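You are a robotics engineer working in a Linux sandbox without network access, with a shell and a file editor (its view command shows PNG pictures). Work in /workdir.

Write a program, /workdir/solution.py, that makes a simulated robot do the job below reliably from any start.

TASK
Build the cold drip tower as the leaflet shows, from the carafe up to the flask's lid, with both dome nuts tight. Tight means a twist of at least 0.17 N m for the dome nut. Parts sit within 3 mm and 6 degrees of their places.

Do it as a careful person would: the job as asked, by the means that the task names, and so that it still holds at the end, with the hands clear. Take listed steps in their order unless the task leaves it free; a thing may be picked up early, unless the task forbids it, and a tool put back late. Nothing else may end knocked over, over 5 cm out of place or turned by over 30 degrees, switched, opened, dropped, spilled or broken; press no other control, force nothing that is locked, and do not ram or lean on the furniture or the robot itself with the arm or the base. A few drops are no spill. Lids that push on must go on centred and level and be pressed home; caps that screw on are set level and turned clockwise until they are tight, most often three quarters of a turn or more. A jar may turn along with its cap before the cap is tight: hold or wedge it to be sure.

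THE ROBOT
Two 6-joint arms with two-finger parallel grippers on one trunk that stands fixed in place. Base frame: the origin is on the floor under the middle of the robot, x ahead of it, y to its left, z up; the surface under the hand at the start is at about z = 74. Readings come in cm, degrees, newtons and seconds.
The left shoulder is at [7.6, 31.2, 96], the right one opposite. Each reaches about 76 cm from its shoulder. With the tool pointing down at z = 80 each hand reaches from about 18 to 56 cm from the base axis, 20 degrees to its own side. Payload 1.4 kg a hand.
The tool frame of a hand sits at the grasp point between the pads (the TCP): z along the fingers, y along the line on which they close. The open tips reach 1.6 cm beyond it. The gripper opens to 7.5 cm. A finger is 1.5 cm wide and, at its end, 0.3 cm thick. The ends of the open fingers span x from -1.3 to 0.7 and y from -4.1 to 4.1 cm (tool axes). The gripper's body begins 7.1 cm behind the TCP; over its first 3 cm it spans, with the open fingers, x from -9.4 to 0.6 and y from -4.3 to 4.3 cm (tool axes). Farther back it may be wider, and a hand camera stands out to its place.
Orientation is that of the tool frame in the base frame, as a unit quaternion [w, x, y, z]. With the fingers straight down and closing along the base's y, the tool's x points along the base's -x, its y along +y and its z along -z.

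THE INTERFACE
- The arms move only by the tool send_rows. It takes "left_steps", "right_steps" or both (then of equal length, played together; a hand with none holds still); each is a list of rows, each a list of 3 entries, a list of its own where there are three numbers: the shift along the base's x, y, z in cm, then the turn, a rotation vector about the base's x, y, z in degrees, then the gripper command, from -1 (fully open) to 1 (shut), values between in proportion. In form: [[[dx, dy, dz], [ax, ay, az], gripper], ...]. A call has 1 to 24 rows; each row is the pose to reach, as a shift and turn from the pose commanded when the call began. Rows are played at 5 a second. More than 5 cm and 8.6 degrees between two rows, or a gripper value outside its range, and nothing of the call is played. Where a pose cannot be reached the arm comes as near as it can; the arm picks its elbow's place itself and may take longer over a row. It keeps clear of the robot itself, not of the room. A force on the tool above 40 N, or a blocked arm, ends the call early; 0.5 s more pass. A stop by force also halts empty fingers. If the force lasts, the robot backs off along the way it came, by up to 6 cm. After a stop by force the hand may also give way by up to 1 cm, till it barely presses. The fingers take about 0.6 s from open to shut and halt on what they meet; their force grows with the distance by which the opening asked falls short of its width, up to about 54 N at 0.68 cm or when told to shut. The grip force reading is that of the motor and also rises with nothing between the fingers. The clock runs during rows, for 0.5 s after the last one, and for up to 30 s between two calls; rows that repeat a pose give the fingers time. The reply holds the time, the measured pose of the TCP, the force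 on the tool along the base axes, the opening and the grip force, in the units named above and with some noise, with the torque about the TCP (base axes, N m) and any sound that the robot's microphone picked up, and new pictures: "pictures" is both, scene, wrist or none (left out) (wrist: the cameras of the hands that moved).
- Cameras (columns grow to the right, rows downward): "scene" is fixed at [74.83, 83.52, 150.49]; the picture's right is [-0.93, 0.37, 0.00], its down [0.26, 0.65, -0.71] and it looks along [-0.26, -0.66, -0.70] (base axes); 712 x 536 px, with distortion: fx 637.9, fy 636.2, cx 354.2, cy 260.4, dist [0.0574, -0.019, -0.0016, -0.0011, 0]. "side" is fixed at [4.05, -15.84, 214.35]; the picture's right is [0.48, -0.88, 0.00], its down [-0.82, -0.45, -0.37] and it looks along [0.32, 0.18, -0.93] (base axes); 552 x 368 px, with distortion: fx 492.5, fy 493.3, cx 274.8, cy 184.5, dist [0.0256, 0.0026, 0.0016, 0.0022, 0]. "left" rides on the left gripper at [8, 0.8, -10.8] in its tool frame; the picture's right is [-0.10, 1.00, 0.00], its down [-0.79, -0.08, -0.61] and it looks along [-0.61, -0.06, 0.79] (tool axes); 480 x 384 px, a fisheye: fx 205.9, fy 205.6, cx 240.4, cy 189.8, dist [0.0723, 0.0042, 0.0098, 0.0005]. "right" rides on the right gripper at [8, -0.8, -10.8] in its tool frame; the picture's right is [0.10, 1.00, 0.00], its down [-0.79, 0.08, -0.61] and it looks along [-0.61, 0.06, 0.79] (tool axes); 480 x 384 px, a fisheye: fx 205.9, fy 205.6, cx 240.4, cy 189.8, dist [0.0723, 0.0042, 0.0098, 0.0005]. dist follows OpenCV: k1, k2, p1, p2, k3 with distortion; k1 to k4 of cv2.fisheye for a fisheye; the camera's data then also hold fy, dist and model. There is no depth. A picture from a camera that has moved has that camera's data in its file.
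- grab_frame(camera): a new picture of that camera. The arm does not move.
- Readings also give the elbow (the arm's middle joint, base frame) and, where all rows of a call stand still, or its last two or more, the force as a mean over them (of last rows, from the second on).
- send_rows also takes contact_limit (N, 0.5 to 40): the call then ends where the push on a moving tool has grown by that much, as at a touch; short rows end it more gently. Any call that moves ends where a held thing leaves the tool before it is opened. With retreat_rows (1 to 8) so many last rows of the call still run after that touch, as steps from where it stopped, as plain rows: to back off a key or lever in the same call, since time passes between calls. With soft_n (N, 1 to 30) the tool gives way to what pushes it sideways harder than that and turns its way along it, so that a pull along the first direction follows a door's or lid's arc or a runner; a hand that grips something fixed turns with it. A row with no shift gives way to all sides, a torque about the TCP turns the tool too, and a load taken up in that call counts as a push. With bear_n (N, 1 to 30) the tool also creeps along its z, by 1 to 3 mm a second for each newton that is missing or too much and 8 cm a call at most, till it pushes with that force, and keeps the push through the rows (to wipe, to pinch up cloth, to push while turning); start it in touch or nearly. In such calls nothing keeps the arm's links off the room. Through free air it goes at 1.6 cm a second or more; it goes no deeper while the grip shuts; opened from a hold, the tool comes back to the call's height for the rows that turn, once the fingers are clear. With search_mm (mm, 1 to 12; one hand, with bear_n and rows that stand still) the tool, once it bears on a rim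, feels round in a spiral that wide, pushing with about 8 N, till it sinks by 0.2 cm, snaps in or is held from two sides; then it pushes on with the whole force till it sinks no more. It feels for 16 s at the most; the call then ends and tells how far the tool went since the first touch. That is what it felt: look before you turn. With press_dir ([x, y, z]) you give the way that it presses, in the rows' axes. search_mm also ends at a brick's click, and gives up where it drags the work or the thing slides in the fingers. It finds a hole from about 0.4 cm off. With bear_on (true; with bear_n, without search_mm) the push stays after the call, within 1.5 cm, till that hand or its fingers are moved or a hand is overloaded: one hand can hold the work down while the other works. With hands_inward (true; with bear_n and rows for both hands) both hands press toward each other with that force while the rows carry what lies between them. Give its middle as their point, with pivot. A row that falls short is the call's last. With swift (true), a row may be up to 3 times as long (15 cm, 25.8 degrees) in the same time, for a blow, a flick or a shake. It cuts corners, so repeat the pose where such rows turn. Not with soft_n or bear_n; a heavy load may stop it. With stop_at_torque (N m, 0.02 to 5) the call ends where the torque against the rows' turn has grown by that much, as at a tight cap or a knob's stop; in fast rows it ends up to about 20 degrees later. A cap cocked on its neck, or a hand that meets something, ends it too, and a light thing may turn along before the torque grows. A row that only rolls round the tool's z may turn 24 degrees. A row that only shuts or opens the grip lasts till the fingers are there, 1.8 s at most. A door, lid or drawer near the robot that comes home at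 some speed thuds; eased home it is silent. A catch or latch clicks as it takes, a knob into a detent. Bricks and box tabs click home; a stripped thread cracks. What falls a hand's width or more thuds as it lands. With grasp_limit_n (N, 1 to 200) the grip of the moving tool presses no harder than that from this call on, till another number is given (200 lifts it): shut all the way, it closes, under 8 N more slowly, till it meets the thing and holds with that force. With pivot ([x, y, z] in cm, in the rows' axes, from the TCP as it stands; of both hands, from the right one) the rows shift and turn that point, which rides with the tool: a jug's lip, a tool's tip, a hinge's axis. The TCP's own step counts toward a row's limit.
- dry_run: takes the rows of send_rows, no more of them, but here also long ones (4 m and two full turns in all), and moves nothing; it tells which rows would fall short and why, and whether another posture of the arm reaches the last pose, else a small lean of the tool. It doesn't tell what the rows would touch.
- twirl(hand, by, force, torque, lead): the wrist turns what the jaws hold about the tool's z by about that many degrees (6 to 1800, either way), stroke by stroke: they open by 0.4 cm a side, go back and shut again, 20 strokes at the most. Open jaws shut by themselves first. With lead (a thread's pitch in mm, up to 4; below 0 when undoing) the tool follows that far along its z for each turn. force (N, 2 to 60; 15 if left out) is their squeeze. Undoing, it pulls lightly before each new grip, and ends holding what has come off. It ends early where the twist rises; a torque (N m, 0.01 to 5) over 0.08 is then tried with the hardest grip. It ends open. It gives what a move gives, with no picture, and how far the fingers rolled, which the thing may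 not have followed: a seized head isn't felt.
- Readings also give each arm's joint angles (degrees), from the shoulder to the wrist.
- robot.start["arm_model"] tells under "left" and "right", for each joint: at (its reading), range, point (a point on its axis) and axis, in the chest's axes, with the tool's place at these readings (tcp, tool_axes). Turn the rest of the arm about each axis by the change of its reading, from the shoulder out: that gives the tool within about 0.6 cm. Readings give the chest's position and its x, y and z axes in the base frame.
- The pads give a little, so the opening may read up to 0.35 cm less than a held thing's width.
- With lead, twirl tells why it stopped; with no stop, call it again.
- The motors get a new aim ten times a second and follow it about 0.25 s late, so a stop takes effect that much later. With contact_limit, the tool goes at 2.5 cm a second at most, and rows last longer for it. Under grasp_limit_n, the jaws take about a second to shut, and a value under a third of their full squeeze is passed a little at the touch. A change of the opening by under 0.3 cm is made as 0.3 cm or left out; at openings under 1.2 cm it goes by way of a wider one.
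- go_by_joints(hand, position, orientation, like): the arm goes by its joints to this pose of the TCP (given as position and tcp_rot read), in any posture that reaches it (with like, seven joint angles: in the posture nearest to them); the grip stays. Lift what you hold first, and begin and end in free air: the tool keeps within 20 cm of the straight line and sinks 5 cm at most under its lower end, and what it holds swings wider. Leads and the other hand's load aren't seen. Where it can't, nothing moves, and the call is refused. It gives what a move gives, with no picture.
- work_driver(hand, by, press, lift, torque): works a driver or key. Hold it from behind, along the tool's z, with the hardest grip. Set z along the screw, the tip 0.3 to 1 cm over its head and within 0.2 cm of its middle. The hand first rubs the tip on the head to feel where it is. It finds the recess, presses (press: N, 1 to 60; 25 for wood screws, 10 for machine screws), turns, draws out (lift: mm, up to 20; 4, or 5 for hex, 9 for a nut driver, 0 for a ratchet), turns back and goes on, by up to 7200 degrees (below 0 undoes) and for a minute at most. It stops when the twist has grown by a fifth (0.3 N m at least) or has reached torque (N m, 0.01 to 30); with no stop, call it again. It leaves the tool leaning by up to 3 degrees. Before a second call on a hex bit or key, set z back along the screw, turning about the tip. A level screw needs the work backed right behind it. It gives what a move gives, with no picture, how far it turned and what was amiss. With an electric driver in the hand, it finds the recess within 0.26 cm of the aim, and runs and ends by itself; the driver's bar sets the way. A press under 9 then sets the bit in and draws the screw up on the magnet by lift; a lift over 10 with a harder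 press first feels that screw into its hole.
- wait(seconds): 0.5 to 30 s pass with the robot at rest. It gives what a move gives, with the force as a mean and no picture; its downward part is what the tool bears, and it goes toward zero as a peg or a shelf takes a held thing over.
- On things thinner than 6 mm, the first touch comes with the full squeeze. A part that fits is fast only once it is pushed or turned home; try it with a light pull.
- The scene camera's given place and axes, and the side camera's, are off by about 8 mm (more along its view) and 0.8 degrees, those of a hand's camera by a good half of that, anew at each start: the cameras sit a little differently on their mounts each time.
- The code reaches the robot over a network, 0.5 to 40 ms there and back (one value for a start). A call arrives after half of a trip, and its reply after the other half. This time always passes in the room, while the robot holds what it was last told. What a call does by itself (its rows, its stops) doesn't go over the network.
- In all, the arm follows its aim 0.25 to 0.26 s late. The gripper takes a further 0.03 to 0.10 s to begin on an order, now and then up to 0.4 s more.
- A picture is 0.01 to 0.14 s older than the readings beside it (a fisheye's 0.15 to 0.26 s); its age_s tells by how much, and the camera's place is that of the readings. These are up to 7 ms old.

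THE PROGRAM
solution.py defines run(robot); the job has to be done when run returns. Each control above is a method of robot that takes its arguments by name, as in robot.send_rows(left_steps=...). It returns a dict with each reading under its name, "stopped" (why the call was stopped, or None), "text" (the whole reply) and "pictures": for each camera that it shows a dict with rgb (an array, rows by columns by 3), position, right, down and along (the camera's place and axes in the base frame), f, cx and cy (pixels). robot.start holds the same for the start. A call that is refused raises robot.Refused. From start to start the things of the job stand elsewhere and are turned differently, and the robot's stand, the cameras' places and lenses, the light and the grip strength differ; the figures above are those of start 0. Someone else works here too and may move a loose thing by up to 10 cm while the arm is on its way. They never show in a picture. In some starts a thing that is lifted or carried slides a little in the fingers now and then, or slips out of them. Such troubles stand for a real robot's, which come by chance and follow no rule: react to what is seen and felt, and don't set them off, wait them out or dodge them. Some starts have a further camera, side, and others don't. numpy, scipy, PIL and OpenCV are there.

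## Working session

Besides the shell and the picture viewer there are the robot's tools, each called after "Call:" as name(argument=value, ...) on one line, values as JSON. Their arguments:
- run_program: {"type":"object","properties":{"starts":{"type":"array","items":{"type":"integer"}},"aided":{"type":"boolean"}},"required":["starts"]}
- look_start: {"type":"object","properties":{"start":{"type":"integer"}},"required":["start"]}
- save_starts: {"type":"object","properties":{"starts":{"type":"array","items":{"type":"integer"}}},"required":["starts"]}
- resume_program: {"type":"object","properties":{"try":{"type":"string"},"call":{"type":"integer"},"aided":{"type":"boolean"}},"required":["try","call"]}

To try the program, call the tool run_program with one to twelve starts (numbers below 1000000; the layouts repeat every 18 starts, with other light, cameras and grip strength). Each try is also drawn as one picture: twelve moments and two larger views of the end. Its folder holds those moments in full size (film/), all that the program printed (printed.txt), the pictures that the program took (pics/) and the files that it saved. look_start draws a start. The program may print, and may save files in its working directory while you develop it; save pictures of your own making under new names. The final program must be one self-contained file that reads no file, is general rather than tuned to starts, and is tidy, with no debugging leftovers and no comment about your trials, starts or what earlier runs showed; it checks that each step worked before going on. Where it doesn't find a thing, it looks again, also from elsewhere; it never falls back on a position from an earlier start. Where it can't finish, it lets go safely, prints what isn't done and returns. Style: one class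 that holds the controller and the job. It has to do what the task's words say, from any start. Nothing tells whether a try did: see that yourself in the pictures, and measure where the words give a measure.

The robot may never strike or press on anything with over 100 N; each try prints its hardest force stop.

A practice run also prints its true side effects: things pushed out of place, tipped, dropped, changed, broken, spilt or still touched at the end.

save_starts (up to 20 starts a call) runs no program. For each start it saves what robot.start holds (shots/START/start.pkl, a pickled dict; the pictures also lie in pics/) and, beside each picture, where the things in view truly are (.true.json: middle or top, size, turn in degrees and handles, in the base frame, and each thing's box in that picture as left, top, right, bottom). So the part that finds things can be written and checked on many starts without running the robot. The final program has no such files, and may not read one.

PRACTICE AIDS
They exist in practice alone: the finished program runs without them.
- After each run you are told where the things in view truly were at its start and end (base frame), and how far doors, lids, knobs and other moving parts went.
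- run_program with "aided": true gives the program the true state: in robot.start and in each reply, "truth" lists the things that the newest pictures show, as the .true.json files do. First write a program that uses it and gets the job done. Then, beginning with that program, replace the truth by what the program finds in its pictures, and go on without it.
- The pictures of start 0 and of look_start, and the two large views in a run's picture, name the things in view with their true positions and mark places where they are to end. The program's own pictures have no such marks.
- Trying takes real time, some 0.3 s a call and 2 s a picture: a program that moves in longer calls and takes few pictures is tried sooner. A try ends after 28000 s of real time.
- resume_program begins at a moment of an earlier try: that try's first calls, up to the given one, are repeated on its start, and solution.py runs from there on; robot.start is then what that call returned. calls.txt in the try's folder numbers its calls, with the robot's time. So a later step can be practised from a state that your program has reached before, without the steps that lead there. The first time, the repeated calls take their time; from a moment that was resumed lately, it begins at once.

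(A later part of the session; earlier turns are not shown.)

```bash
cd /workdir; cat dev/shapes.py dev/vision.py
```

```text
from geo import *

# ---------------------------------------------------------------- shapes

# Each material's chroma (log red/green, log blue/green, against the table's), its spread, and its range of log brightness.
COLOURS = dict(
    walnut=(0.17, -0.05, 0.07, 0.09, 3.2, 4.6), brass=(0.14, -0.58, 0.16, 0.21, 3.2, 5.2), steel=(-0.05, 0.1, 0.07, 0.1, 3.5, 5.5),
    white=(-0.12, 0.19, 0.052, 0.07, 3.8, 5.6), red=(0.6, 0.0, 0.17, 0.11, 3.2, 4.8), beech=(0.06, -0.09, 0.05, 0.07, 4.0, 5.2),
    blue=(-0.28, 0.47, 0.14, 0.21, 3.1, 4.5), maroon=(0.4, 0.05, 0.22, 0.11, 3.1, 4.5), brown=(0.1, -0.06, 0.12, 0.14, 2.9, 4.3),
    bright=(-0.09, 0.17, 0.09, 0.12, 3.5, 5.6),
    glass=(-0.12, 0.1, 0.2, 0.2, 3.6, 5.4), tray=(-0.25, 0.2, 0.06, 0.07, 3.7, 4.9), black=(0, 0, 0.2, 0.25, 0, 3.8))
TABLE = 74.0
TRAY_FLOOR, TRAY_RIM, RIB_TOP = 0.4, 0.85, 1.55
RIB_PAIRS, RIB_SPAN = (1.6, 10.2), 4.8
OPEN = 7.5
ROD_SPAN, ROD_TOP, SLEEVE_TOP, BASE_TOP = 7.8, 27.6, 13.5, 2.15
RODS = ((-ROD_SPAN, 0), (ROD_SPAN, 0))


def cone(r0, z0, r1, z1, colour, at=(0, 0), kind='cone', spacing=1.0):
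    return Record(kind=kind, r0=r0, z0=z0, r1=r1, z1=z1, at=np.array(at, float), colour=colour, spacing=spacing, flat=False,
                  opaque=kind != 'bore' and colour != 'glass', middle=np.array([*at, (z0 + z1) / 2]))


def bore(r, z, colour, at=(0, 0)):
    return cone(r, z, r, z, colour, at, kind='bore')


def band(r, z0, z1, colour):
    return cone(r, z0, r, z1, colour, kind='band')


def lathe(colour, *profile):
    """Stacked cones from (radius, height) points."""
    solids = [cone(*a, *b, colour) for a, b in zip(profile, profile[1:]) if b[1] > a[1]]
    for solid, above in zip(solids, solids[1:] + [None]):
        solid.flat = colour != 'glass' and solid.r1 > 1.5 and (above is None or above.r0 < solid.r1)
    return solids


def hull(corners, colour=None, lines=(), opaque=True, spacing=1.0):
    corners = np.array(list(corners), float)
    planes = ConvexHull(corners).equations
    planes = planes[np.unique(planes.round(4), axis=0, return_index=True)[1]]
    return Record(kind='hull', corners=corners, planes=planes, colour=colour, lines=lines, opaque=opaque, spacing=spacing,
                  middle=corners.mean(0))


def box(xs, ys, zs, opaque=True):
    return hull(itertools.product(xs, ys, zs), opaque=opaque)


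def slab(hx, hy, corner, z0, z1, colour, opaque=True, spacing=1.5, shadowed=False):
    """A plate with rounded corners; the lower edges of a shadowed one are of no use in a picture."""
    arcs = np.radians(np.arange(4)[:, None] * 90 + (np.linspace(0, 90, 4) if corner else np.zeros(1)))
    signs = np.array([[1, 1], [-1, 1], [-1, -1], [1, -1]])[:, None]
    outline = (signs * [hx - corner, hy - corner] + corner * np.stack([np.cos(arcs), np.sin(arcs)], -1)).reshape(-1, 2)
    low, high = (np.c_[outline, np.full(len(outline), z)] for z in (z0, z1))
    lines = [(high[i - 1], high[i], True) for i in range(len(outline))] + [(a, b, False) for a, b in zip(low, high)]
    lines += [(low[i - 1], low[i], False) for i in range(len(outline)) if not shadowed]
    return hull(np.vstack([low, high]), colour, lines, opaque, spacing)


def solid_balls(solid):
    """Balls (x, y, z, radius) that stand for a solid when clearances are measured."""
    if solid.kind == 'hull':
        low, high = solid.corners.min(0), solid.corners.max(0)
        axes = [np.linspace(a, b, 2 + int((b - a) / (1.2 * solid.spacing))) for a, b in zip(low, high)]
        points = np.array(list(itertools.product(*axes)))
        depth = (points @ solid.planes[:, :3].T + solid.planes[:, 3]).max(1)
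        points = np.vstack([solid.corners, points[np.abs(depth) < 0.5]])
        return np.c_[points, np.full(len(points), 0.05)]
    balls = []
    for t in np.linspace(0, 1, 2 + int((solid.z1 - solid.z0) / 0.9)):
        r, z = solid.r0 + t * (solid.r1 - solid.r0), solid.z0 + t * (solid.z1 - solid.z0)
        if r < 0.85:
            balls.append([*solid.at, z, r])
        else:
            balls += [[*(solid.at + r * toward(a)[:2]), z, 0.05] for a in np.linspace(0, 360, int(6 * r) + 2)[1:]]
    return np.array(balls)


def shape(solids):
    for solid in solids:
        solid.skin = solid_balls(solid)[:, :3] if solid.kind == 'hull' else np.array([
            [*(solid.at + r * toward(a)[:2]), z] for r, z in ((solid.r0, solid.z0), (solid.r1, solid.z1)) for a in range(0, 360, 20)])
    balls = np.vstack([solid_balls(solid) for solid in solids])
    low, high = (balls[:, :3] - balls[:, 3:] * [1, 1, 0]).min(0), (balls[:, :3] + balls[:, 3:] * [1, 1, 0]).max(0)
    is_round = all(s.kind != 'hull' for s in solids)
    outer = slab(high[0], high[1], high[0] - 0.01 if is_round else 0, low[2], high[2], None)
    return Record(solids=solids, balls=balls, middle=(low + high) / 2, size=norm(high - low) / 2, radius=high[0],
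                  height=high[2], round=is_round, outer=outer)


SHAPES = dict(
    base=shape([slab(11, 6.5, 0, 0.3, BASE_TOP, 'walnut', spacing=2, shadowed=True), bore(3.0, BASE_TOP, 'walnut')] + [
        solid for at in RODS for solid in (cone(0.77, BASE_TOP, 0.77, SLEEVE_TOP, 'brass', at, spacing=2),
                                           cone(0.38, SLEEVE_TOP, 0.38, ROD_TOP - 0.25, 'steel', at, spacing=2),
                                           cone(0.38, ROD_TOP - 0.25, 0.2, ROD_TOP, 'steel', at, spacing=2))]),
    shelf=shape([slab(9.5, 2.89, 1.17, 0, 1.2, 'walnut'), bore(2.1, 1.2, 'walnut')] + [bore(0.5, 1.2, 'walnut', at) for at in RODS]),
    tray=shape([slab(13.5, 15.1, 1.3, 0, TRAY_RIM, 'tray', opaque=False, spacing=3, shadowed=True)]),
    carafe=shape(lathe('glass', (2.92, 0), (2.92, 5.7), (2.11, 7.55)) + [band(2.13, 7.55, 8.56, 'brown')]),
    beaker=shape(lathe('glass', (1.9, 0), (1.9, 1.2), (2.8, 1.2), (2.8, 6.18)) + [band(2.82, 6.18, 7.19, 'maroon')]),
    flask=shape(lathe('glass', (1.13, 0), (1.13, 1.85), (2.89, 2.75), (2.89, 8.51)) + [band(2.91, 8.51, 9.5, 'blue')]),
    collar=shape(lathe('bright', (1.55, 0), (1.55, 0.87), (2.5, 0.87), (2.5, 2.18)) + [bore(2.19, 2.18, 'bright')]),
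    dish=shape(lathe('white', (2.3, 0), (2.3, 0.65), (2.9, 0.65), (2.9, 1.7)) + [bore(2.13, 1.7, 'white')]),
    filter=shape(lathe('white', (2.37, 0), (2.37, 0.57), (0.3, 0.57), (0.3, 3.2), (0.69, 3.2), (0.69, 4.52), (0.54, 4.68))),
    seal=shape(lathe('red', (1.76, 0), (1.76, 1.46), (2.21, 1.46), (2.21, 2.25)) + [bore(1.21, 2.25, 'red')]),
    lid=shape(lathe('beech', (2.45, 0), (2.45, 0.65), (2.94, 0.65), (2.94, 1.34), (2.83, 1.5), (0.78, 1.5), (0.78, 2.88), (0.58, 3.08))),
    valve=shape(lathe('brass', (0.1, 0), (0.72, 1.45), (1.97, 1.45), (1.97, 2.17), (2.48, 2.17), (2.48, 4)) + [bore(1.84, 4, 'brass')]),
    nut=shape(lathe('brass', (1.2, 0), (1.2, 1.15), (1.04, 1.72), (0.85, 2.02), (0.33, 2.37))),
    spacer=shape(lathe('brass', (0.79, 0), (0.79, 10.5))))


@lru_cache(maxsize=None)
def hand_shape(side, gap):
    """The gripper and its camera in the tool's frame."""
    tip = [(x, y, 1.62) for x in (0.65, -0.4) for y in (0, 0.3)]
    neck = [(0.65, 0, -1.13), (0.65, 0.78, -1.13), (-2.95, 0, -1.13), (-2.95, 0.6, -1.13)]
    root = list(itertools.product((0.75, -6.2), (0, 2.65), (-4.7, -5.6)))
    horn = list(itertools.product((0.75, -9.4), (0, 2.65), (-4.7, -5.6))) + [(0.75, 0, -7.2), (-9.4, 0, -7.2)]
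    solids = [hull((np.array(corners) + [0, gap / 2, 0]) * [1, sign, 1])
              for corners in (tip + neck, neck + root, horn) for sign in (-1, 1)]
    y = 0.8 if side == 'left' else -0.8
    solids += [box((-9.4, 0.8), (-3.2, 3.2), (-7.2, -5.3)), box((-9.4, 0.8), (-4.9, 4.9), (-8.8, -6.9)),
               box((-7.5, -1.3), (-3.1, 3.1), (-16, -8.8)), box((-1.3, 8), (-1.3, 1.3), (-11.5, -10.3), opaque=False),
               box((6.5, 9.5), (y - 1.2, y + 1.2), (-12.3, -9.3), opaque=False)]
    hand = shape(solids)
    most = max(len(solid.planes) for solid in solids)
    hand.planes = np.array([np.resize(solid.planes, (most, 4)) for solid in solids])
    hand.corners = np.vstack([solid.corners for solid in solids])
    hand.owners = np.concatenate([np.full(len(solid.corners), i) for i, solid in enumerate(solids)])
    return hand


def finger_outline(gap):
    """Points on the fingers' outline as their own camera sees it, with tangents, outward directions and colours."""
    lines = (((0.63, 0.29, 1.52), (0.64, 0.75, -1.13), 12, 1), ((0.64, 0.75, -1.13), (0.65, 1.62, -3.2), 14, 1),
             ((-1.01, -0.01, 1.03), (-4.75, 0.2, -3.24), 20, -1))
    rows = []
    for sign, (a, b, count, outward) in itertools.product((-1, 1), lines):
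        a, b = ((np.array(p) + [0, gap / 2, 0]) * [1, sign, 1] for p in (a, b))
        rows += [(a + (k + 0.5) / count * (b - a), unit(b - a), [0, sign * outward, 0], COLOURS['black'], 1) for k in range(count)]
    return [np.array(column, float) for column in zip(*rows)]


def body(name, T):
    return Record(name=name, T=np.array(T), shape=SHAPES[name], holder=None, grip=None, slot=None, doubted=False, share=0.0)


def middle_of(thing):
    return apply(thing.T, thing.shape.middle)


def among(thing, things):
    return any(thing is other for other in things)


def upright_rests(name):
    """The poses in which a thing stands as it is laid out, relative to a point of the table."""
    height = dict(base=0.0, tray=0.0, shelf=1.3).get(name, TRAY_FLOOR)
    return [pose(yaw(angle), height * UP) for angle in ([0] if SHAPES[name].round else np.arange(0, 180, 7.5))]


def overlap(a, b):
    reach = sum(thing.shape.outer.corners[:, 1].max() for thing in (a, b))
    return 'tray' not in (a.name, b.name) and norm((middle_of(a) - middle_of(b))[:2]) < 0.8 * reach


def within(thing, vessel):
    """Whether this is the filter down in the beaker, where its faint edges are lost among those of the glass."""
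    x, y, z = apply(inverse(vessel.T), thing.T[:3, 3])
    return (thing.name, vessel.name) == ('filter', 'beaker') and np.hypot(x, y) < 1 and z < vessel.shape.height - 0.3


def beyond(thing, points):
    """How far points lie outside a thing's ground plan."""
    return (np.abs(apply(inverse(thing.T), points)[..., :2]) - thing.shape.outer.corners[:, :2].max(0)).max(-1)


def table_cells(low, high, step):
    xs, ys = (np.arange(a, b, step) for a, b in zip(low, high))
    return np.array(list(itertools.product(xs, ys, [TABLE])))
from geo import *
from shapes import *

# ---------------------------------------------------------------- pictures

EDGE_NOISE, EDGE_BIAS, EDGES_THAT_COUNT = 0.7, 0.2, 50


def camera_pose(picture):
    u, _, vt = np.linalg.svd(np.array([picture['right'], picture['down'], picture['along']], float).T)
    return pose(u @ vt, picture['position'])


def make_view(picture, eye, cast):
    """A hand camera's picture with its log brightness and chroma; eye is the camera's pose."""
    rgb = picture['rgb'].astype(np.float32)
    log = np.log(cv2.GaussianBlur(rgb, (0, 0), 0.7) + 6)
    tone = np.dstack([np.log(rgb.mean(2) + 12), log[..., 0] - log[..., 1] - cast[0], log[..., 2] - log[..., 1] - cast[1]])
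    return Record(rgb=rgb, tone=tone.astype(np.float32), eye=eye, f=np.array([picture['f'], picture['fy']]),
                  c=np.array([picture['cx'], picture['cy']]), k=np.asarray(picture['dist'], float))


def pixels(view, points):
    q = (points - view.eye[:3, 3]) @ view.eye[:3, :3]
    r = np.hypot(q[..., 0], q[..., 1]) + 1e-9
    t = np.arctan2(r, q[..., 2])
    bent = t * np.polyval(np.r_[view.k[::-1], 1.0], t * t)
    return q[..., :2] * (bent / r)[..., None] * view.f + view.c


def sample(image, uv):
    uv = np.asarray(uv, np.float32)
    return cv2.remap(image, uv[..., 0], uv[..., 1], cv2.INTER_LINEAR, borderMode=cv2.BORDER_REPLICATE)


def in_picture(view, uv, border=3):
    u, v = uv[..., 0], uv[..., 1]
    height, width = view.rgb.shape[:2]
    inside = (u > border) & (u < width - 1 - border) & (v > border) & (v < height - 1 - border)
    return inside & (np.hypot(u - view.c[0], v - view.c[1]) < 1.12 * view.f[0])


def table_chroma(view):
    """The chroma of the bare table, which is the brighter part of the area ahead."""
    uv = pixels(view, np.array(list(itertools.product(range(32, 72, 2), range(-16, 36, 2), [TABLE]))))
    tone = sample(view.tone, uv[in_picture(view, uv)][None])[0]
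    return np.median(tone[tone[:, 0] > np.median(tone[:, 0]), 1:], 0)


def crosses(solid, eye, ends):
    """Which of the segments from the eye to the ends pass through a solid."""
    ray = ends - eye
    if solid.kind == 'hull':
        rate, depth = ray @ solid.planes[:, :3].T, solid.planes[:, :3] @ eye + solid.planes[:, 3]
        t = -depth / np.where(np.abs(rate) < 1e-9, 1e-9, rate)
        entering = rate < -1e-9
        return np.maximum(np.where(entering, t, 0).max(1), 0) < np.minimum(np.where(entering, 1, t).min(1), 1)
    dz = np.where(np.abs(ray[:, 2]) < 1e-9, 1e-9, ray[:, 2])
    ta, tb = (solid.z0 - eye[2]) / dz, (solid.z1 - eye[2]) / dz
    lo, hi = np.maximum(np.minimum(ta, tb), 0), np.minimum(np.maximum(ta, tb), 1)
    slope = (solid.r1 - solid.r0) / (solid.z1 - solid.z0)
    r, dr, e = solid.r0 + slope * (eye[2] - solid.z0), slope * dz, eye[:2] - solid.at
    a, b, c = (ray[:, :2] ** 2).sum(1) - dr * dr, ray[:, :2] @ e - r * dr, e @ e - r * r
    a = np.where(np.abs(a) < 1e-9, 1e-9, a)
    if solid.kind == 'band':
        root = np.sqrt(np.maximum(b * b - a * c, 0))
        t = np.stack([-b - root, -b + root]) / a
        return (root > 0) & ((t > lo) & (t < hi)).any(0)
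    t = np.stack([lo, hi, np.clip(-b / a, lo, np.maximum(lo, hi))])
    return (lo < hi) & ((a * t * t + 2 * b * t + c).min(0) < 0)


def hidden(eye, points, things, glass=False):
    """Which of the points the things hide from the eye, or else which of them lie behind their glass."""
    rays = unit(points - eye)
    ends, blocked = points - 0.12 * rays, np.zeros(len(points), bool)
    for thing in things:
        offset = middle_of(thing) - eye
        along = np.clip(rays @ offset, 0, np.linalg.norm(points - eye, axis=1))
        if not (np.linalg.norm(offset - along[:, None] * rays, axis=1) < thing.shape.size).any():
            continue
        back = inverse(thing.T)
        local_eye, local_ends = apply(back, eye), apply(back, ends)
        for solid in thing.shape.solids:
            if solid.colour == 'glass' if glass else solid.opaque:
                blocked |= crosses(solid, local_eye, local_ends)
    return blocked


def solid_edges(solid, eye, step):
    """Candidate edges of a solid in its own frame: points, tangents, points within the material, and which are creases."""
    out = []

    def ring(r, z, within, crease):
        count = int(np.clip(2 * np.pi * r / step, 12, 72))
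        a = (np.arange(count) + 0.5) * 2 * np.pi / count + np.arctan2(*(eye[:2] - solid.at)[::-1])
        radial, centre = np.stack([np.cos(a), np.sin(a), 0 * a], 1), np.append(solid.at, 0)
        tangents = radial[:, [1, 0, 2]] * [-1, 1, 0]
        out.append((centre + z * UP + r * radial, tangents, centre + within[1] * UP + within[0] * radial, crease))

    def line(a, b, within, crease=False):
        count = int(np.clip(round(norm(b - a) / step), 1, 40))
        points = a + np.outer((np.arange(count) + 0.5) / count, b - a)
        out.append((points, np.tile(unit(b - a), (count, 1)), np.tile(within, (count, 1)), crease))

    if solid.kind == 'hull':
        for a, b, upper in solid.lines:
            line(a, b, np.append(solid.middle[:2], a[2] - 0.01) if upper else solid.middle, upper and eye[2] > a[2] + 2)
    elif solid.kind == 'bore':
        ring(solid.r0, solid.z0, (solid.r0 + 0.2, solid.z0), True)
    else:
        e = eye[:2] - solid.at
        steepness = (eye[2] - solid.z1) / (norm(e) + 1e-9) if solid.flat else 0
        if solid.kind == 'band':
            for z in (solid.z0, solid.z1):
                ring(solid.r0, z, (solid.r0, solid.middle[2]), True)
        else:
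            ring(solid.r1, solid.z1, (0, solid.z1 if steepness > 0.35 else solid.middle[2]), steepness > 0.35)
            if steepness < 0.9:
                ring(solid.r0, solid.z0, (0, solid.middle[2]), False)
        cosine = (solid.r0 + (solid.r1 - solid.r0) * (eye[2] - solid.z0) / (solid.z1 - solid.z0)) / (norm(e) + 1e-9)
        if abs(cosine) < 0.95 and steepness < 0.9:
            for sign in (-1, 1):
                radial = toward(heading(e) + sign * np.degrees(np.arccos(cosine)))
                line(np.append(solid.at, solid.z0) + solid.r0 * radial, np.append(solid.at, solid.z1) + solid.r1 * radial, solid.middle)
    points, tangents, within = (np.vstack([o[i] for o in out]) for i in range(3))
    return points, tangents, within, np.concatenate([np.full(len(o[0]), o[3]) for o in out])


def outline_of(view, thing, spacing=3.0):
    """A thing's contours and creases in its own frame, with tangents, outward directions, colours and weights."""
    eye = apply(inverse(thing.T), view.eye[:3, 3])
    found = []
    for solid in thing.shape.solids:
        step = spacing * solid.spacing * max(norm(solid.middle - eye), 8.0) / view.f[0]
        points, tangents, within, crease = solid_edges(solid, eye, step)
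        outward = unit(np.cross(points - eye, tangents))
        outward *= np.where(((within - points) * outward).sum(1) > 0, -1, 1)[:, None]
        beside = eye + 3 * (points - eye + outward * np.linalg.norm(points - eye, axis=1)[:, None] * 0.5 / view.f[0])
        keep = np.ones(len(points), bool)
        for other in thing.shape.solids:
            if other.kind in ('cone', 'hull') and other.colour == solid.colour:
                keep &= ~crosses(other, eye, beside)
        keep |= crease
        found.append((points[keep], tangents[keep], outward[keep], np.tile(COLOURS[solid.colour], (keep.sum(), 1)),
                      np.full(keep.sum(), 0.2 if solid.colour == 'glass' else 1.0)))
    return [np.concatenate(column) for column in zip(*found)]


def project(view, T, outline):
    """An outline at pose T as edges in the picture, with their normals and their motion per cm."""
    points, tangents, outward = apply(T, outline[0]), outline[1] @ T[:3, :3].T, outline[2] @ T[:3, :3].T
    uv = pixels(view, points)
    rate = (pixels(view, points[:, None] + 0.01 * np.eye(3)) - uv[:, None]).transpose(0, 2, 1) * 100
    normal = unit(np.einsum('nij,nj->ni', rate, tangents)[:, ::-1] * [1, -1])
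    normal *= np.sign(np.einsum('ni,nij,nj->n', normal, rate, outward))[:, None]
    return Record(points=points, uv=uv, normal=normal, rate=rate, colours=outline[3], weights=outline[4])


def seen_outline(view, thing, others, spacing=3.0):
    outline = outline_of(view, thing, spacing)
    points = apply(thing.T, outline[0])
    keep = in_picture(view, pixels(view, points))
    keep[keep] = ~hidden(view.eye[:3, 3], points[keep], [thing, *others])
    outline[4][hidden(view.eye[:3, 3], points, others, glass=True)] *= 0.2
    return [column[keep] for column in outline]


def twist_rate(edges, origin):
    """How the edges move in the picture per unit of twist about the origin."""
    return np.concatenate([edges.rate, np.radians(np.cross((edges.points - origin)[:, None, :], edges.rate))], -1)


def likeness(tone, colours):
    """How well tones fit materials."""
    miss = ((tone[..., 1:] - colours[..., :2]) / colours[..., 2:4]) ** 2
    light = np.maximum(np.maximum(colours[..., 4] - tone[..., 0], tone[..., 0] - colours[..., 5]), 0) / 0.3
    return 1 / (1 + (0.25 * (miss[..., 0] + miss[..., 1]) + light * light) ** 2)


def edge_score(view, inside, outside, colours):
    inner, outer = sample(view.tone, inside), sample(view.tone, outside)
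    step = (inner - outer) ** 2
    contrast = step[..., 0] + 5 * (step[..., 1] + step[..., 2])
    return contrast / (contrast + 0.04) * (0.15 + 0.85 * likeness(inner, colours)) * (1 - 0.4 * likeness(outer, colours))


def search(view, edges, rate, count=1500):
    """The mix of the rate's columns, each about one at the most, that lays the edges best on the picture."""
    pick = np.linspace(0, len(edges.uv) - 1, min(len(edges.uv), 140)).astype(int)
    uv, normal, colours, weights, rate = (a[pick].astype(np.float32) for a in (edges.uv, edges.normal, edges.colours, edges.weights, rate))
    width = float(np.sqrt((rate ** 2).sum((1, 2)).mean()))
    random = np.random.default_rng(0)
    best = np.zeros((1, 6), np.float32)
    for scale, keep in ((1.15, 30), (0.4, 12), (0.16, 5), (0.06, 1)):
        trials = np.repeat(best, count // len(best), 0)
        trials = np.vstack([best, trials + scale * random.standard_normal(trials.shape)]).astype(np.float32)
        moved = uv + (trials @ rate.reshape(-1, 6).T).reshape(len(trials), -1, 2)
        reach = normal * float(np.clip(0.25 * width * scale, 1.3, 3.5))
        score = edge_score(view, moved - reach, moved + reach, colours)
        score = (score * in_picture(view, moved)) @ weights / weights.sum() - 0.003 * (trials ** 2).sum(1)
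        best = trials[np.argsort(-score)[:keep]]
        count = max(count // 2, 200)
        if width * scale < 1.5:
            break
    return best[0]


def find_edges(view, edges, reach):
    """How far along its normal the picture shows each edge, and how clearly."""
    steps = np.arange(-reach - 1, reach + 1.01, 0.5)
    line = edges.uv[:, None] + steps[:, None] * edges.normal[:, None]
    side = edges.normal[:, None, ::-1] * [0.8, -0.8]
    profile = (sample(view.rgb, line - side) + sample(view.rgb, line) + sample(view.rgb, line + side)) / 3
    slope = profile[:, 2:] - profile[:, :-2]
    grey = slope.mean(2, keepdims=True)
    slope = np.sqrt(grey[..., 0] ** 2 + 4 * ((slope - grey) ** 2).mean(2))
    strength = slope / (0.5 * profile[:, 1:-1].mean(2) + 25)
    middle = steps[2:-2]
    peak = (slope[:, 1:-1] >= slope[:, :-2]) & (slope[:, 1:-1] > slope[:, 2:])
    fits = 0.3 + 0.7 * likeness(sample(view.tone, line[:, 2:-2] - 1.5 * edges.normal[:, None]), edges.colours[:, None])
    clear = strength[:, 1:-1] ** 2 / (strength[:, 1:-1] ** 2 + 0.01) * fits * peak
    index = np.argmax(clear * np.exp(-0.5 * (middle / (0.8 * reach)) ** 2), 1)
    rows = np.arange(len(index))
    a, b, c = (slope[rows, index + i] for i in range(3))
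    return middle[index] + 0.25 * np.clip((a - c) / np.minimum(a - 2 * b + c, -1e-6), -1, 1), clear[rows, index]


def fit(view, start, covariance, outline_at):
    """Lays an outline on the picture, beginning at a pose whose twist has this covariance.

    Gives the pose, the share of the edges that were found, and the picture's evidence on the twist in information form;
    None where too little of the outline is in view."""
    outline = outline_at(start)
    if outline[4].sum() < 10:
        return None
    covariance = covariance + 1e-8 * np.eye(6)
    root = np.linalg.cholesky(covariance)
    edges = project(view, start, outline)
    twist = root @ search(view, edges, twist_rate(edges, start[:3, 3]) @ root)
    prior = np.zeros((7, 7))
    prior[:6, :6], prior[6, 6] = np.linalg.inv(covariance), EDGE_BIAS ** -2
    estimate = np.append(twist, 0.0)
    for reach, renew in ((3, True), (2.5, False), (2, True), (1.5, False)):
        T = twisted(start, estimate[:6])
        outline = outline_at(T) if renew else outline
        if outline[4].sum() < 10:
            return None
        edges = project(view, T, outline)
        offset, clear = find_edges(view, edges, reach)
        rows = np.c_[np.einsum('ni,nij->nj', edges.normal, twist_rate(edges, T[:3, 3])), np.ones(len(offset))]
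        offset = offset + rows[:, :6] @ estimate[:6]
        for width in (reach, reach / 2, max(reach / 3, 0.7)):
            weight = clear * np.sqrt(edges.weights) / (1 + ((offset - rows @ estimate) / width) ** 2) ** 2
            weight *= min(1.0, EDGES_THAT_COUNT / (weight.sum() + 1e-9)) / EDGE_NOISE ** 2
            information, evidence = (rows.T * weight) @ rows, (rows.T * weight) @ offset
            estimate = np.linalg.solve(information + prior, evidence)
    found = (np.abs(offset - rows @ estimate) < 0.8) * np.minimum(clear / 0.4, 1)
    link = information[:6, 6] / (information[6, 6] + prior[6, 6])
    tint = likeness(sample(view.tone, (edges.uv - 1.5 * edges.normal)[None])[0], edges.colours)
    return Record(T=twisted(start, estimate[:6]), count=edges.weights.sum(), share=np.average(found, weights=edges.weights),
                  tint=np.average(tint, weights=edges.weights),
                  information=information[:6, :6] - np.outer(link, information[6, :6]), evidence=evidence[:6] - link * evidence[6])


def fit_thing(view, thing, covariance, others, squash=np.eye(4)):
    def outline_at(T):
        points, *rest = seen_outline(view, Record(T=T @ squash, shape=thing.shape), others)
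        return [apply(squash, points), *rest]

    return fit(view, thing.T, covariance, outline_at)


def fit_mount(view, mount, gap):
    """Where the camera truly sits on the hand, from the outline of the fingers."""
    spread = lever(-mount[:3, 3]) @ np.diag([0.4, 0.4, 0.45, 0.3, 0.3, 0.3])
    result = fit(Record(**{**vars(view), 'eye': mount}), np.eye(4), spread @ spread.T, lambda T: finger_outline(gap))
    return inverse(result.T) @ mount


def covered(view, things):
    """A mask of the picture's border and of what these things fill in it."""
    grid = np.dstack(np.meshgrid(np.arange(view.rgb.shape[1]), np.arange(view.rgb.shape[0])))
    mask = (~in_picture(view, grid)).astype(np.uint8)
    for thing in things:
        for solid in thing.shape.solids:
            points = apply(thing.T, solid.skin)
            points = points[unit(points - view.eye[:3, 3]) @ view.eye[:3, 2] > 0.2]
            if solid.opaque and solid.kind != 'band' and len(points) > 3:
                cv2.fillConvexPoly(mask, cv2.convexHull(pixels(view, points).round().astype(np.int32)), 1)
    return mask


def scan(view, name, rests, cells, step, mask):
    """Tries a shape in each of these resting poses at each cell of the table. Gives the best distinct poses with their scores."""
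    shape, foot, scored = SHAPES[name], view.eye[:3, 3] * [1, 1, 0], []
    cells = cells[sample(mask, pixels(view, cells + UP)[None])[0] == 0] if shape.size < 8 else cells
    cells = cells[(unit(cells - view.eye[:3, 3]) @ view.eye[:3, 2] > 0.4) & (np.linalg.norm(cells - view.eye[:3, 3], axis=1) < 75)]
    if not len(cells):
        return []
    radial = unit((cells - foot) * [1, 1, 0])
    frames = np.stack([radial, np.cross(UP, radial), 0 * radial + UP], 1).astype(np.float32)
    distance = np.linalg.norm((cells - foot)[:, :2], axis=1)
    rings = (np.arctan2(distance, view.eye[2, 3] - TABLE) / 0.2).astype(int)
    for ring, rest in itertools.product(np.unique(rings), rests):
        chosen = np.flatnonzero(rings == ring)
        model = Record(T=shifted(rest, foot + [distance[chosen].mean(), 0, TABLE]), shape=shape)
        outline = outline_of(view, model)
        index = np.flatnonzero(~hidden(view.eye[:3, 3], apply(model.T, outline[0]), [model]) & (outline[4] > 0.5))
        points, _, outward, colours, _ = (column[index[np.linspace(0, len(index) - 1, 40).astype(int)]] for column in outline)
        inside, outside = (pixels(view, apply(rest, points + sign * 0.55 * step * outward) @ frames[chosen] + cells[chosen, None])
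                           for sign in (-1, 1))
        open_ = (sample(mask, inside) | sample(mask, outside)) == 0
        score = (edge_score(view, inside, outside, colours) * open_).sum(1) / (0.7 * open_.sum(1) + 12)
        scored += [(score[k], pose(frames[chosen[k]].T, cells[chosen[k]]) @ rest, rest) for k in np.argsort(-score)[:40]]
    best = []
    for score, T, rest in sorted(scored, key=lambda pair: -pair[0]):
        if all(norm(apply(T, shape.middle) - apply(other, shape.middle)) > 2.5 * step for _, other, _ in best):
            best.append((score, T, rest))
            if len(best) == 10:
                break
    return best
```

```bash
cd /workdir; sed -n 1,270p dev/plan.py
```

```text
from geo import *
from arm import *
from shapes import *

# ---------------------------------------------------------------- clearances and routes

# The room that each solid of a hand (tips, shanks, roots, body, camera), the arm and a held thing need for close work.
ROOM_NEEDED = np.array([0.15, 0.15, 0.35, 0.35, 0.6, 0.6, 0.7, 0.7, 0.9, 0.9, 0.9, 1.2, 0.5])
MARGIN_NEEDED = 3.0
ROUTE_GAP, TIGHT_GAP = 2.5, 1.4
ROBOT = [box((-40, 17.5), (-45, 45), (0, 87))] + [box((-6, 11), (y - 6, y + 6), (0, 104)) for y in (-30, 30)]


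def tray_frame(tray):
    """A tray's pose with x pointing away from the robot."""
    return pose(yaw(wrap(heading(tray.T[:3, 1]), 90)), tray.T[:3, 3])


def room_round(tray):
    """The robot's stand and shoulders, and the leaflet and the wall that border on the right-hand tray."""
    leaflet = [(x - 0.085 * y, y, z) for x, z in ((22, 0), (32, 40), (50, 0), (50, 40)) for y in (-35, 23)]
    wall = itertools.product((-80, 80), (-60, -25), (-74, 120))
    return ROBOT + [hull(apply(tray_frame(tray), leaflet)), hull(apply(tray_frame(tray), list(wall)))]


def ridges_of(trays):
    """Balls along the trays' rims, and along the ribs of the right-hand one on which the shelves lie."""
    points = [np.zeros((0, 3))]
    for tray in trays:
        corners = np.array([[1, 1, 1], [-1, 1, 1], [-1, -1, 1], [1, -1, 1]]) * (tray.shape.outer.corners.max(0) - 0.3)
        points += [apply(tray.T, np.linspace(corners[k - 1], corners[k], 40)) for k in range(4)]
    for tray, x, y in itertools.product(trays[1:], RIB_PAIRS, (-RIB_SPAN, RIB_SPAN)):
        points.append(apply(tray_frame(tray), np.linspace([x - 2.7, y, RIB_TOP - 0.3], [x + 2.7, y, RIB_TOP - 0.3], 9)))
    return np.pad(np.vstack(points), ((0, 0), (0, 1)), constant_values=0.3)


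def balls_of(things, swell=0.0):
    return np.vstack([np.zeros((0, 4))] + [np.c_[apply(t.T, t.shape.balls[:, :3]), t.shape.balls[:, 3] + swell] for t in things])


def arm_balls(side, T, gap):
    """Balls that stand for an arm and its hand as the other arm's obstacle."""
    hand = hand_shape(side, round(gap))
    points = np.vstack([hand.corners, hand.balls[::5, :3]])
    balls = [np.c_[apply(T, points), np.full(len(points), 2.5)]]
    joints = posture(side, T)
    if joints is not None:
        centres, radii = link_balls(joints)
        balls.append(np.c_[centres, radii + 2.5])
    return np.vstack(balls)


def depth_in(planes, points):
    """About how far each point lies outside a convex solid, or outside each of a stack of them."""
    return (planes[..., :3] @ points.T + planes[..., 3:]).max(-2)


def clearances(side, T, gap, scene, load=None):
    """How far each solid of the hand, the arm and the load are from all obstacles, and the joints from their limits."""
    balls, room = scene.balls, scene.room
    joints = posture(side, T) and posture(side, twisted(T, -error_rates(side, T) @ scene.errors[side]))
    gaps = np.full(len(ROOM_NEEDED), 9.0)
    if joints is None or joints.margin < 0:
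        return -gaps, -90.0
    hand = hand_shape(side, round(gap, 1))
    local = apply(inverse(T), balls[:, :3])
    near = (np.abs(local - hand.middle) < np.array([13, 10, 13]) + balls[:, 3:]).all(1)
    if near.any():
        gaps[:-2] = (depth_in(hand.planes, local[near]) - balls[near, 3]).min(1)
    corners = apply(T, hand.corners)
    centres, radii = link_balls(joints)
    free = np.min([corners[:, 2] - TABLE - TRAY_FLOOR] + [depth_in(solid.planes, corners) for solid in room], 0)
    np.minimum.at(gaps, hand.owners, free)
    gaps[-2] = min([(depth_in(solid.planes, centres[2:]) - radii[2:]).min() for solid in room] + [9.0])
    if len(balls):
        gaps[-2] = min(gaps[-2], ((cdist(centres, balls[:, :3]) - balls[:, 3]).min(1) - radii).min())
    if load is not None:
        outer, corners = load.shape.outer, apply(T @ load.grip, load.shape.outer.corners)
        gaps[-1] = min([corners[:, 2].min() - TABLE - TRAY_FLOOR] + [depth_in(solid.planes, corners).min() for solid in room])
        if len(balls):
            gaps[-1] = min(gaps[-1], (depth_in(outer.planes, apply(inverse(load.grip), local)) - balls[:, 3]).min())
    return gaps, joints.margin


def ease(side, stations, scene):
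    """How comfortable the worst of these (pose, finger gap) pairs is: 1 will just do, 3 is plenty."""
    worst = 3.0
    for T, gap in stations:
        gaps, margin = clearances(side, T, gap, scene)
        worst = min(worst, (gaps / ROOM_NEEDED).min(), margin / MARGIN_NEEDED)
        if worst < 0:
            break
    return worst


def pose_distance(A, B):
    return norm(A[:3, 3] - B[:3, 3]) + 8 * norm(A[:3, :3] - B[:3, :3])


def way_out(T, room_at, needed):
    """The nearest pose in the open that a straight move up or back reaches from T, or T itself."""
    gap, margin = room_at(T)
    back, ways = -toward(azimuth_of(T)), []
    for direction in (UP, unit(2 * UP + back), unit(UP + back), unit(UP + 3 * back), back):
        for distance in np.arange(0, 20, 0.75):
            here, free = room_at(shifted(T, distance * direction))
            if here < min(gap - 0.15, 1.0) or free < min(margin - 0.5, MARGIN_NEEDED):
                break
            if here >= needed + 0.2:
                ways.append(distance * direction)
                break
    return shifted(T, min(ways, key=norm, default=0))


def find_route(start, goal, room_at, needed, random):
    """Poses that lead from the start to the goal in straight legs; room_at gives a pose's clearance and joint margin."""
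    ends = [(T, *room_at(T)) for T in (start, goal)]

    def fits(T):
        gap, margin = room_at(T)
        return (gap >= min([needed] + [g - 0.15 + 0.25 * max(norm(T[:3, 3] - E[:3, 3]) - 1, 0) for E, g, _ in ends])
                and margin >= min([MARGIN_NEEDED] + [m - 0.5 for _, _, m in ends if m > 0]))

    def free(A, B):
        steps = steps_between(A, B, 1.5, 5)[:-1]
        return all(fits(T) for T in steps[2::5] + steps)

    if free(start, goal):
        return [goal]
    trees = [[start]], [[goal]]
    whole = twist_between(start, goal)
    for attempt in range(900):
        T = twisted(start, whole * np.clip(random.uniform(-0.4, 1.4), 0, 1))
        spread = random.uniform(0.2, 1 + attempt / 150)
        step = random.standard_normal(5) * [7, 7, 6, 18, 12] * spread
        T = pose(yaw(step[3]) @ T[:3, :3] @ turn([0, step[4], 0]), T[:3, 3] + step[:3] + spread * np.array([-2, 0, 4]))
        if not fits(T):
            continue
        joined = []
        for tree in trees:
            nearest = sorted(tree, key=lambda branch: pose_distance(branch[-1], T))[:2]
            joined.append(next((branch + [T] for branch in tree[:1] + nearest if free(branch[-1], T)), None))
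            tree += [joined[-1]] if joined[-1] else []
        if all(joined):
            path, route = joined[0] + joined[1][-2::-1], []
            while len(path) > 1:
                path = path[next(k for k in range(len(path) - 1, 0, -1) if k == 1 or free(path[0], path[k])):]
                route.append(path[0])
            return route
    return None


def eased_steps(poses, strides):
    """Rows along a path that slow down at its ends and corners."""
    rows = []
    for A, B, stride in zip(poses, poses[1:], np.broadcast_to(strides, len(poses) - 1)):
        twist = twist_between(A, B)
        count = max(1, int(np.ceil(1.5 * max(norm(twist[:3]) / stride, norm(twist[3:]) / 8))))
        rows += [twisted(A, twist * t * t * (3 - 2 * t)) for t in np.arange(1, count + 1) / count]
    return rows


# ---------------------------------------------------------------- how each part is handled


def handling(width, heights, tilts, squeeze, entry, rise=1.0, slack=1.4, short=0.0, press=0.0, along=0.1):
    """The fingertips reach down to one of these heights on a part, where it is so wide, and lean by one of the tilts.

    The part first touches its seat when it is entry above it. The fingers bring it to within short, press it, open by
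    slack and rise. With a slack below zero they hold it from within."""
    return Record(width=width, heights=heights, tilts=tilts, squeeze=squeeze, entry=entry, rise=rise, short=short, press=press,
                  along=along, inside=slack < 0, released=min(OPEN, width + slack), opened=min(OPEN, width + (2.2 if slack > 0 else slack)))


HANDLING = dict(
    carafe=handling(5.84, (3.2,), (45, 40, 52, 33), 20, 0.55),
    collar=handling(5.0, (0.7,), (36, 42, 30, 24), 20, 0.9),
    shelf=handling(2.7, (-0.65, -0.45), (27, 30, 23, 33, 36), 200, 1.0, rise=3.0, slack=-1.9),
    beaker=handling(5.6, (3.6,), (45, 40, 52, 33), 20, 1.2),
    filter=handling(1.38, (3.2,), (26, 32, 20), 20, 5.5, rise=3.5, slack=0.6),
    dish=handling(5.8, (0.7,), (36, 42, 30, 24), 20, 0.65, short=0.25),
    spacer=handling(1.58, (6.0, 4.5), (45, 52, 38, 60), 15, 1.0),
    nut=handling(2.4, (0.35,), (36, 42, 30), 20, 1.0, short=0.65),
    valve=handling(4.96, (2.5,), (40, 46, 33), 25, 2.17),
    seal=handling(4.42, (1.35,), (38, 44, 32), 5, 1.46, short=1.1),
    flask=handling(5.78, (5.0, 3.6), (48, 55, 42), 35, 1.9, press=10),
    lid=handling(1.56, (1.8,), (44, 49, 38), 35, 0.65, press=5))
SHELF_END = handling(5.78, (0.1, 0.4), (30, 38, 20, 46, 52, 58, 10), 200, 1.0, rise=3.0, along=-7.3)
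ANY_TILT = (36, 27, 45, 18, 9, 0, -6, -12, 54, 63, 72)

# Fingers that spread in a shelf's hole hold it firmly only while they are so deep in it that their gap stays under this.
DEEP_GAP = 2.78

# The leaflet: each part, what it sits on, on which rod, and how high.
LEAFLET = (('carafe', 'base', 0, BASE_TOP - 0.55), ('collar', 'carafe', 0, 7.69), ('shelf', 'base', 0, SLEEVE_TOP),
           ('beaker', 'shelf', 0, 0.0), ('filter', 'beaker', 0, 1.68), ('dish', 'beaker', 0, 6.54),
           ('spacer', 'base', 1, SLEEVE_TOP + 1.2), ('spacer', 'base', -1, SLEEVE_TOP + 1.2), ('shelf', 'base', 0, SLEEVE_TOP + 11.7),
           ('nut', 'base', 1, SLEEVE_TOP + 12.9), ('nut', 'base', -1, SLEEVE_TOP + 12.9), ('valve', 'shelf', 0, -0.97),
           ('seal', 'valve', 0, 2.6), ('flask', 'seal', 0, 0.3), ('lid', 'flask', 0, 8.85))
HARDEST_PRESS, BASE_LIFT, ROD_OPENING = 28.0, 5.3, 5.5
FINGERTIP = np.array([0.65, 0, 1.62])
SPINS = [pose(yaw(angle)) for angle in np.arange(0, 360, 7.5)]


def next_step(tower):
    """The leaflet's step that follows on this much of the tower."""
    name, on, rod, height = LEAFLET[len(tower) - 1]
    entry = ROD_TOP - height if on == 'base' and name != 'carafe' else HANDLING[name].entry
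    return Record(name=name, support=[thing for thing in tower if thing.name == on][-1],
                  offset=np.array([rod * ROD_SPAN, 0, height]), entry=entry, short=HANDLING[name].short,
                  leans=((entry - 2.4, entry + 1.6), (0, 10 * (name == 'shelf'))), footing=np.zeros(2))


def step_aside(name, T, lean=0):
    """The step that stands a part here for the time being; it may be let go leaning on its edge."""
    footing = np.minimum(SHAPES[name].outer.corners[:, :2].max(0), RIB_SPAN)
    return Record(name=name, support=Record(T=T), offset=np.zeros(3), entry=1.5, short=0.0, leans=((0,), (lean,)), footing=footing)


def place_of(step):
    return pose(yaw(heading(step.support.T[:3, 0])), apply(step.support.T, step.offset))


def hovering(step, T, height):
    """The tool's pose that has a part so high over its place, from the pose T that has it there.

    Round the tops of the rods a shelf leans about its long axis, which leaves its holes in line and adds to the reach."""
    place, lean, axis = place_of(step), np.interp(height, *step.leans), toward(azimuth_of(T) + 90)
    if not step.footing.any():
        axis = place[:3, 0] * np.sign(place[:3, 0] @ axis)
    edge = norm(axis @ place[:3, 1::-1] * step.footing) * np.sin(np.radians(abs(lean)))
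    return raised(about(place[:3, 3], -lean * axis) @ T, height + edge)


def makeshifts(name):
    """The ways to hold a part that serve for moving it to a handier place."""
    if name == 'shelf':
        return [SHELF_END, Record(**{**vars(HANDLING[name]), 'heights': (-0.5, 0.1), 'tilts': (27, 18, 34, 41, 48, 55)})]
    return [Record(**{**vars(HANDLING[name]), 'tilts': ANY_TILT})]


def trust(how, height, tilt):
    """How far a grip can be relied on, on the scale of comfort: a shelf tips on fingers that are steep or shallow in it."""
    return np.interp(tilt, (30, 33, 39, 55), (3, 0.8, 0.4, 0.25)) * (1 if height < -0.3 else 0.2) if how.inside else 3.0


def fingertips_at(point, azimuth, tilt):
    axes = tool_axes(azimuth, tilt)
    return pose(axes, point - axes @ FINGERTIP)


def grasp_frame(how, height, tilt):
    """The tool's pose in a part's frame, coming from the part's -x."""
    return fingertips_at([0.032 * tilt - 0.85 if how.inside else how.along + 0.02 * max(tilt - 55, 0), 0, height], 0, tilt)


def standoff(thing, grasp):
    """The pose above a grasp from which the fingertips just clear the thing."""
    axis = thing.T[:3, 2] if thing.name == 'shelf' else UP
    top = (apply(thing.T, thing.shape.outer.corners) @ axis).max()
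    return shifted(grasp, (top + 2.8 - grasp[:3, 3] @ axis) * axis)


def backed(T, distance):
    return shifted(T, -distance * toward(azimuth_of(T)))


def leaving(thing, how, T):
    """The poses by which a hand withdraws from a part that it has let go."""
    up = raised(T, how.rise)
```

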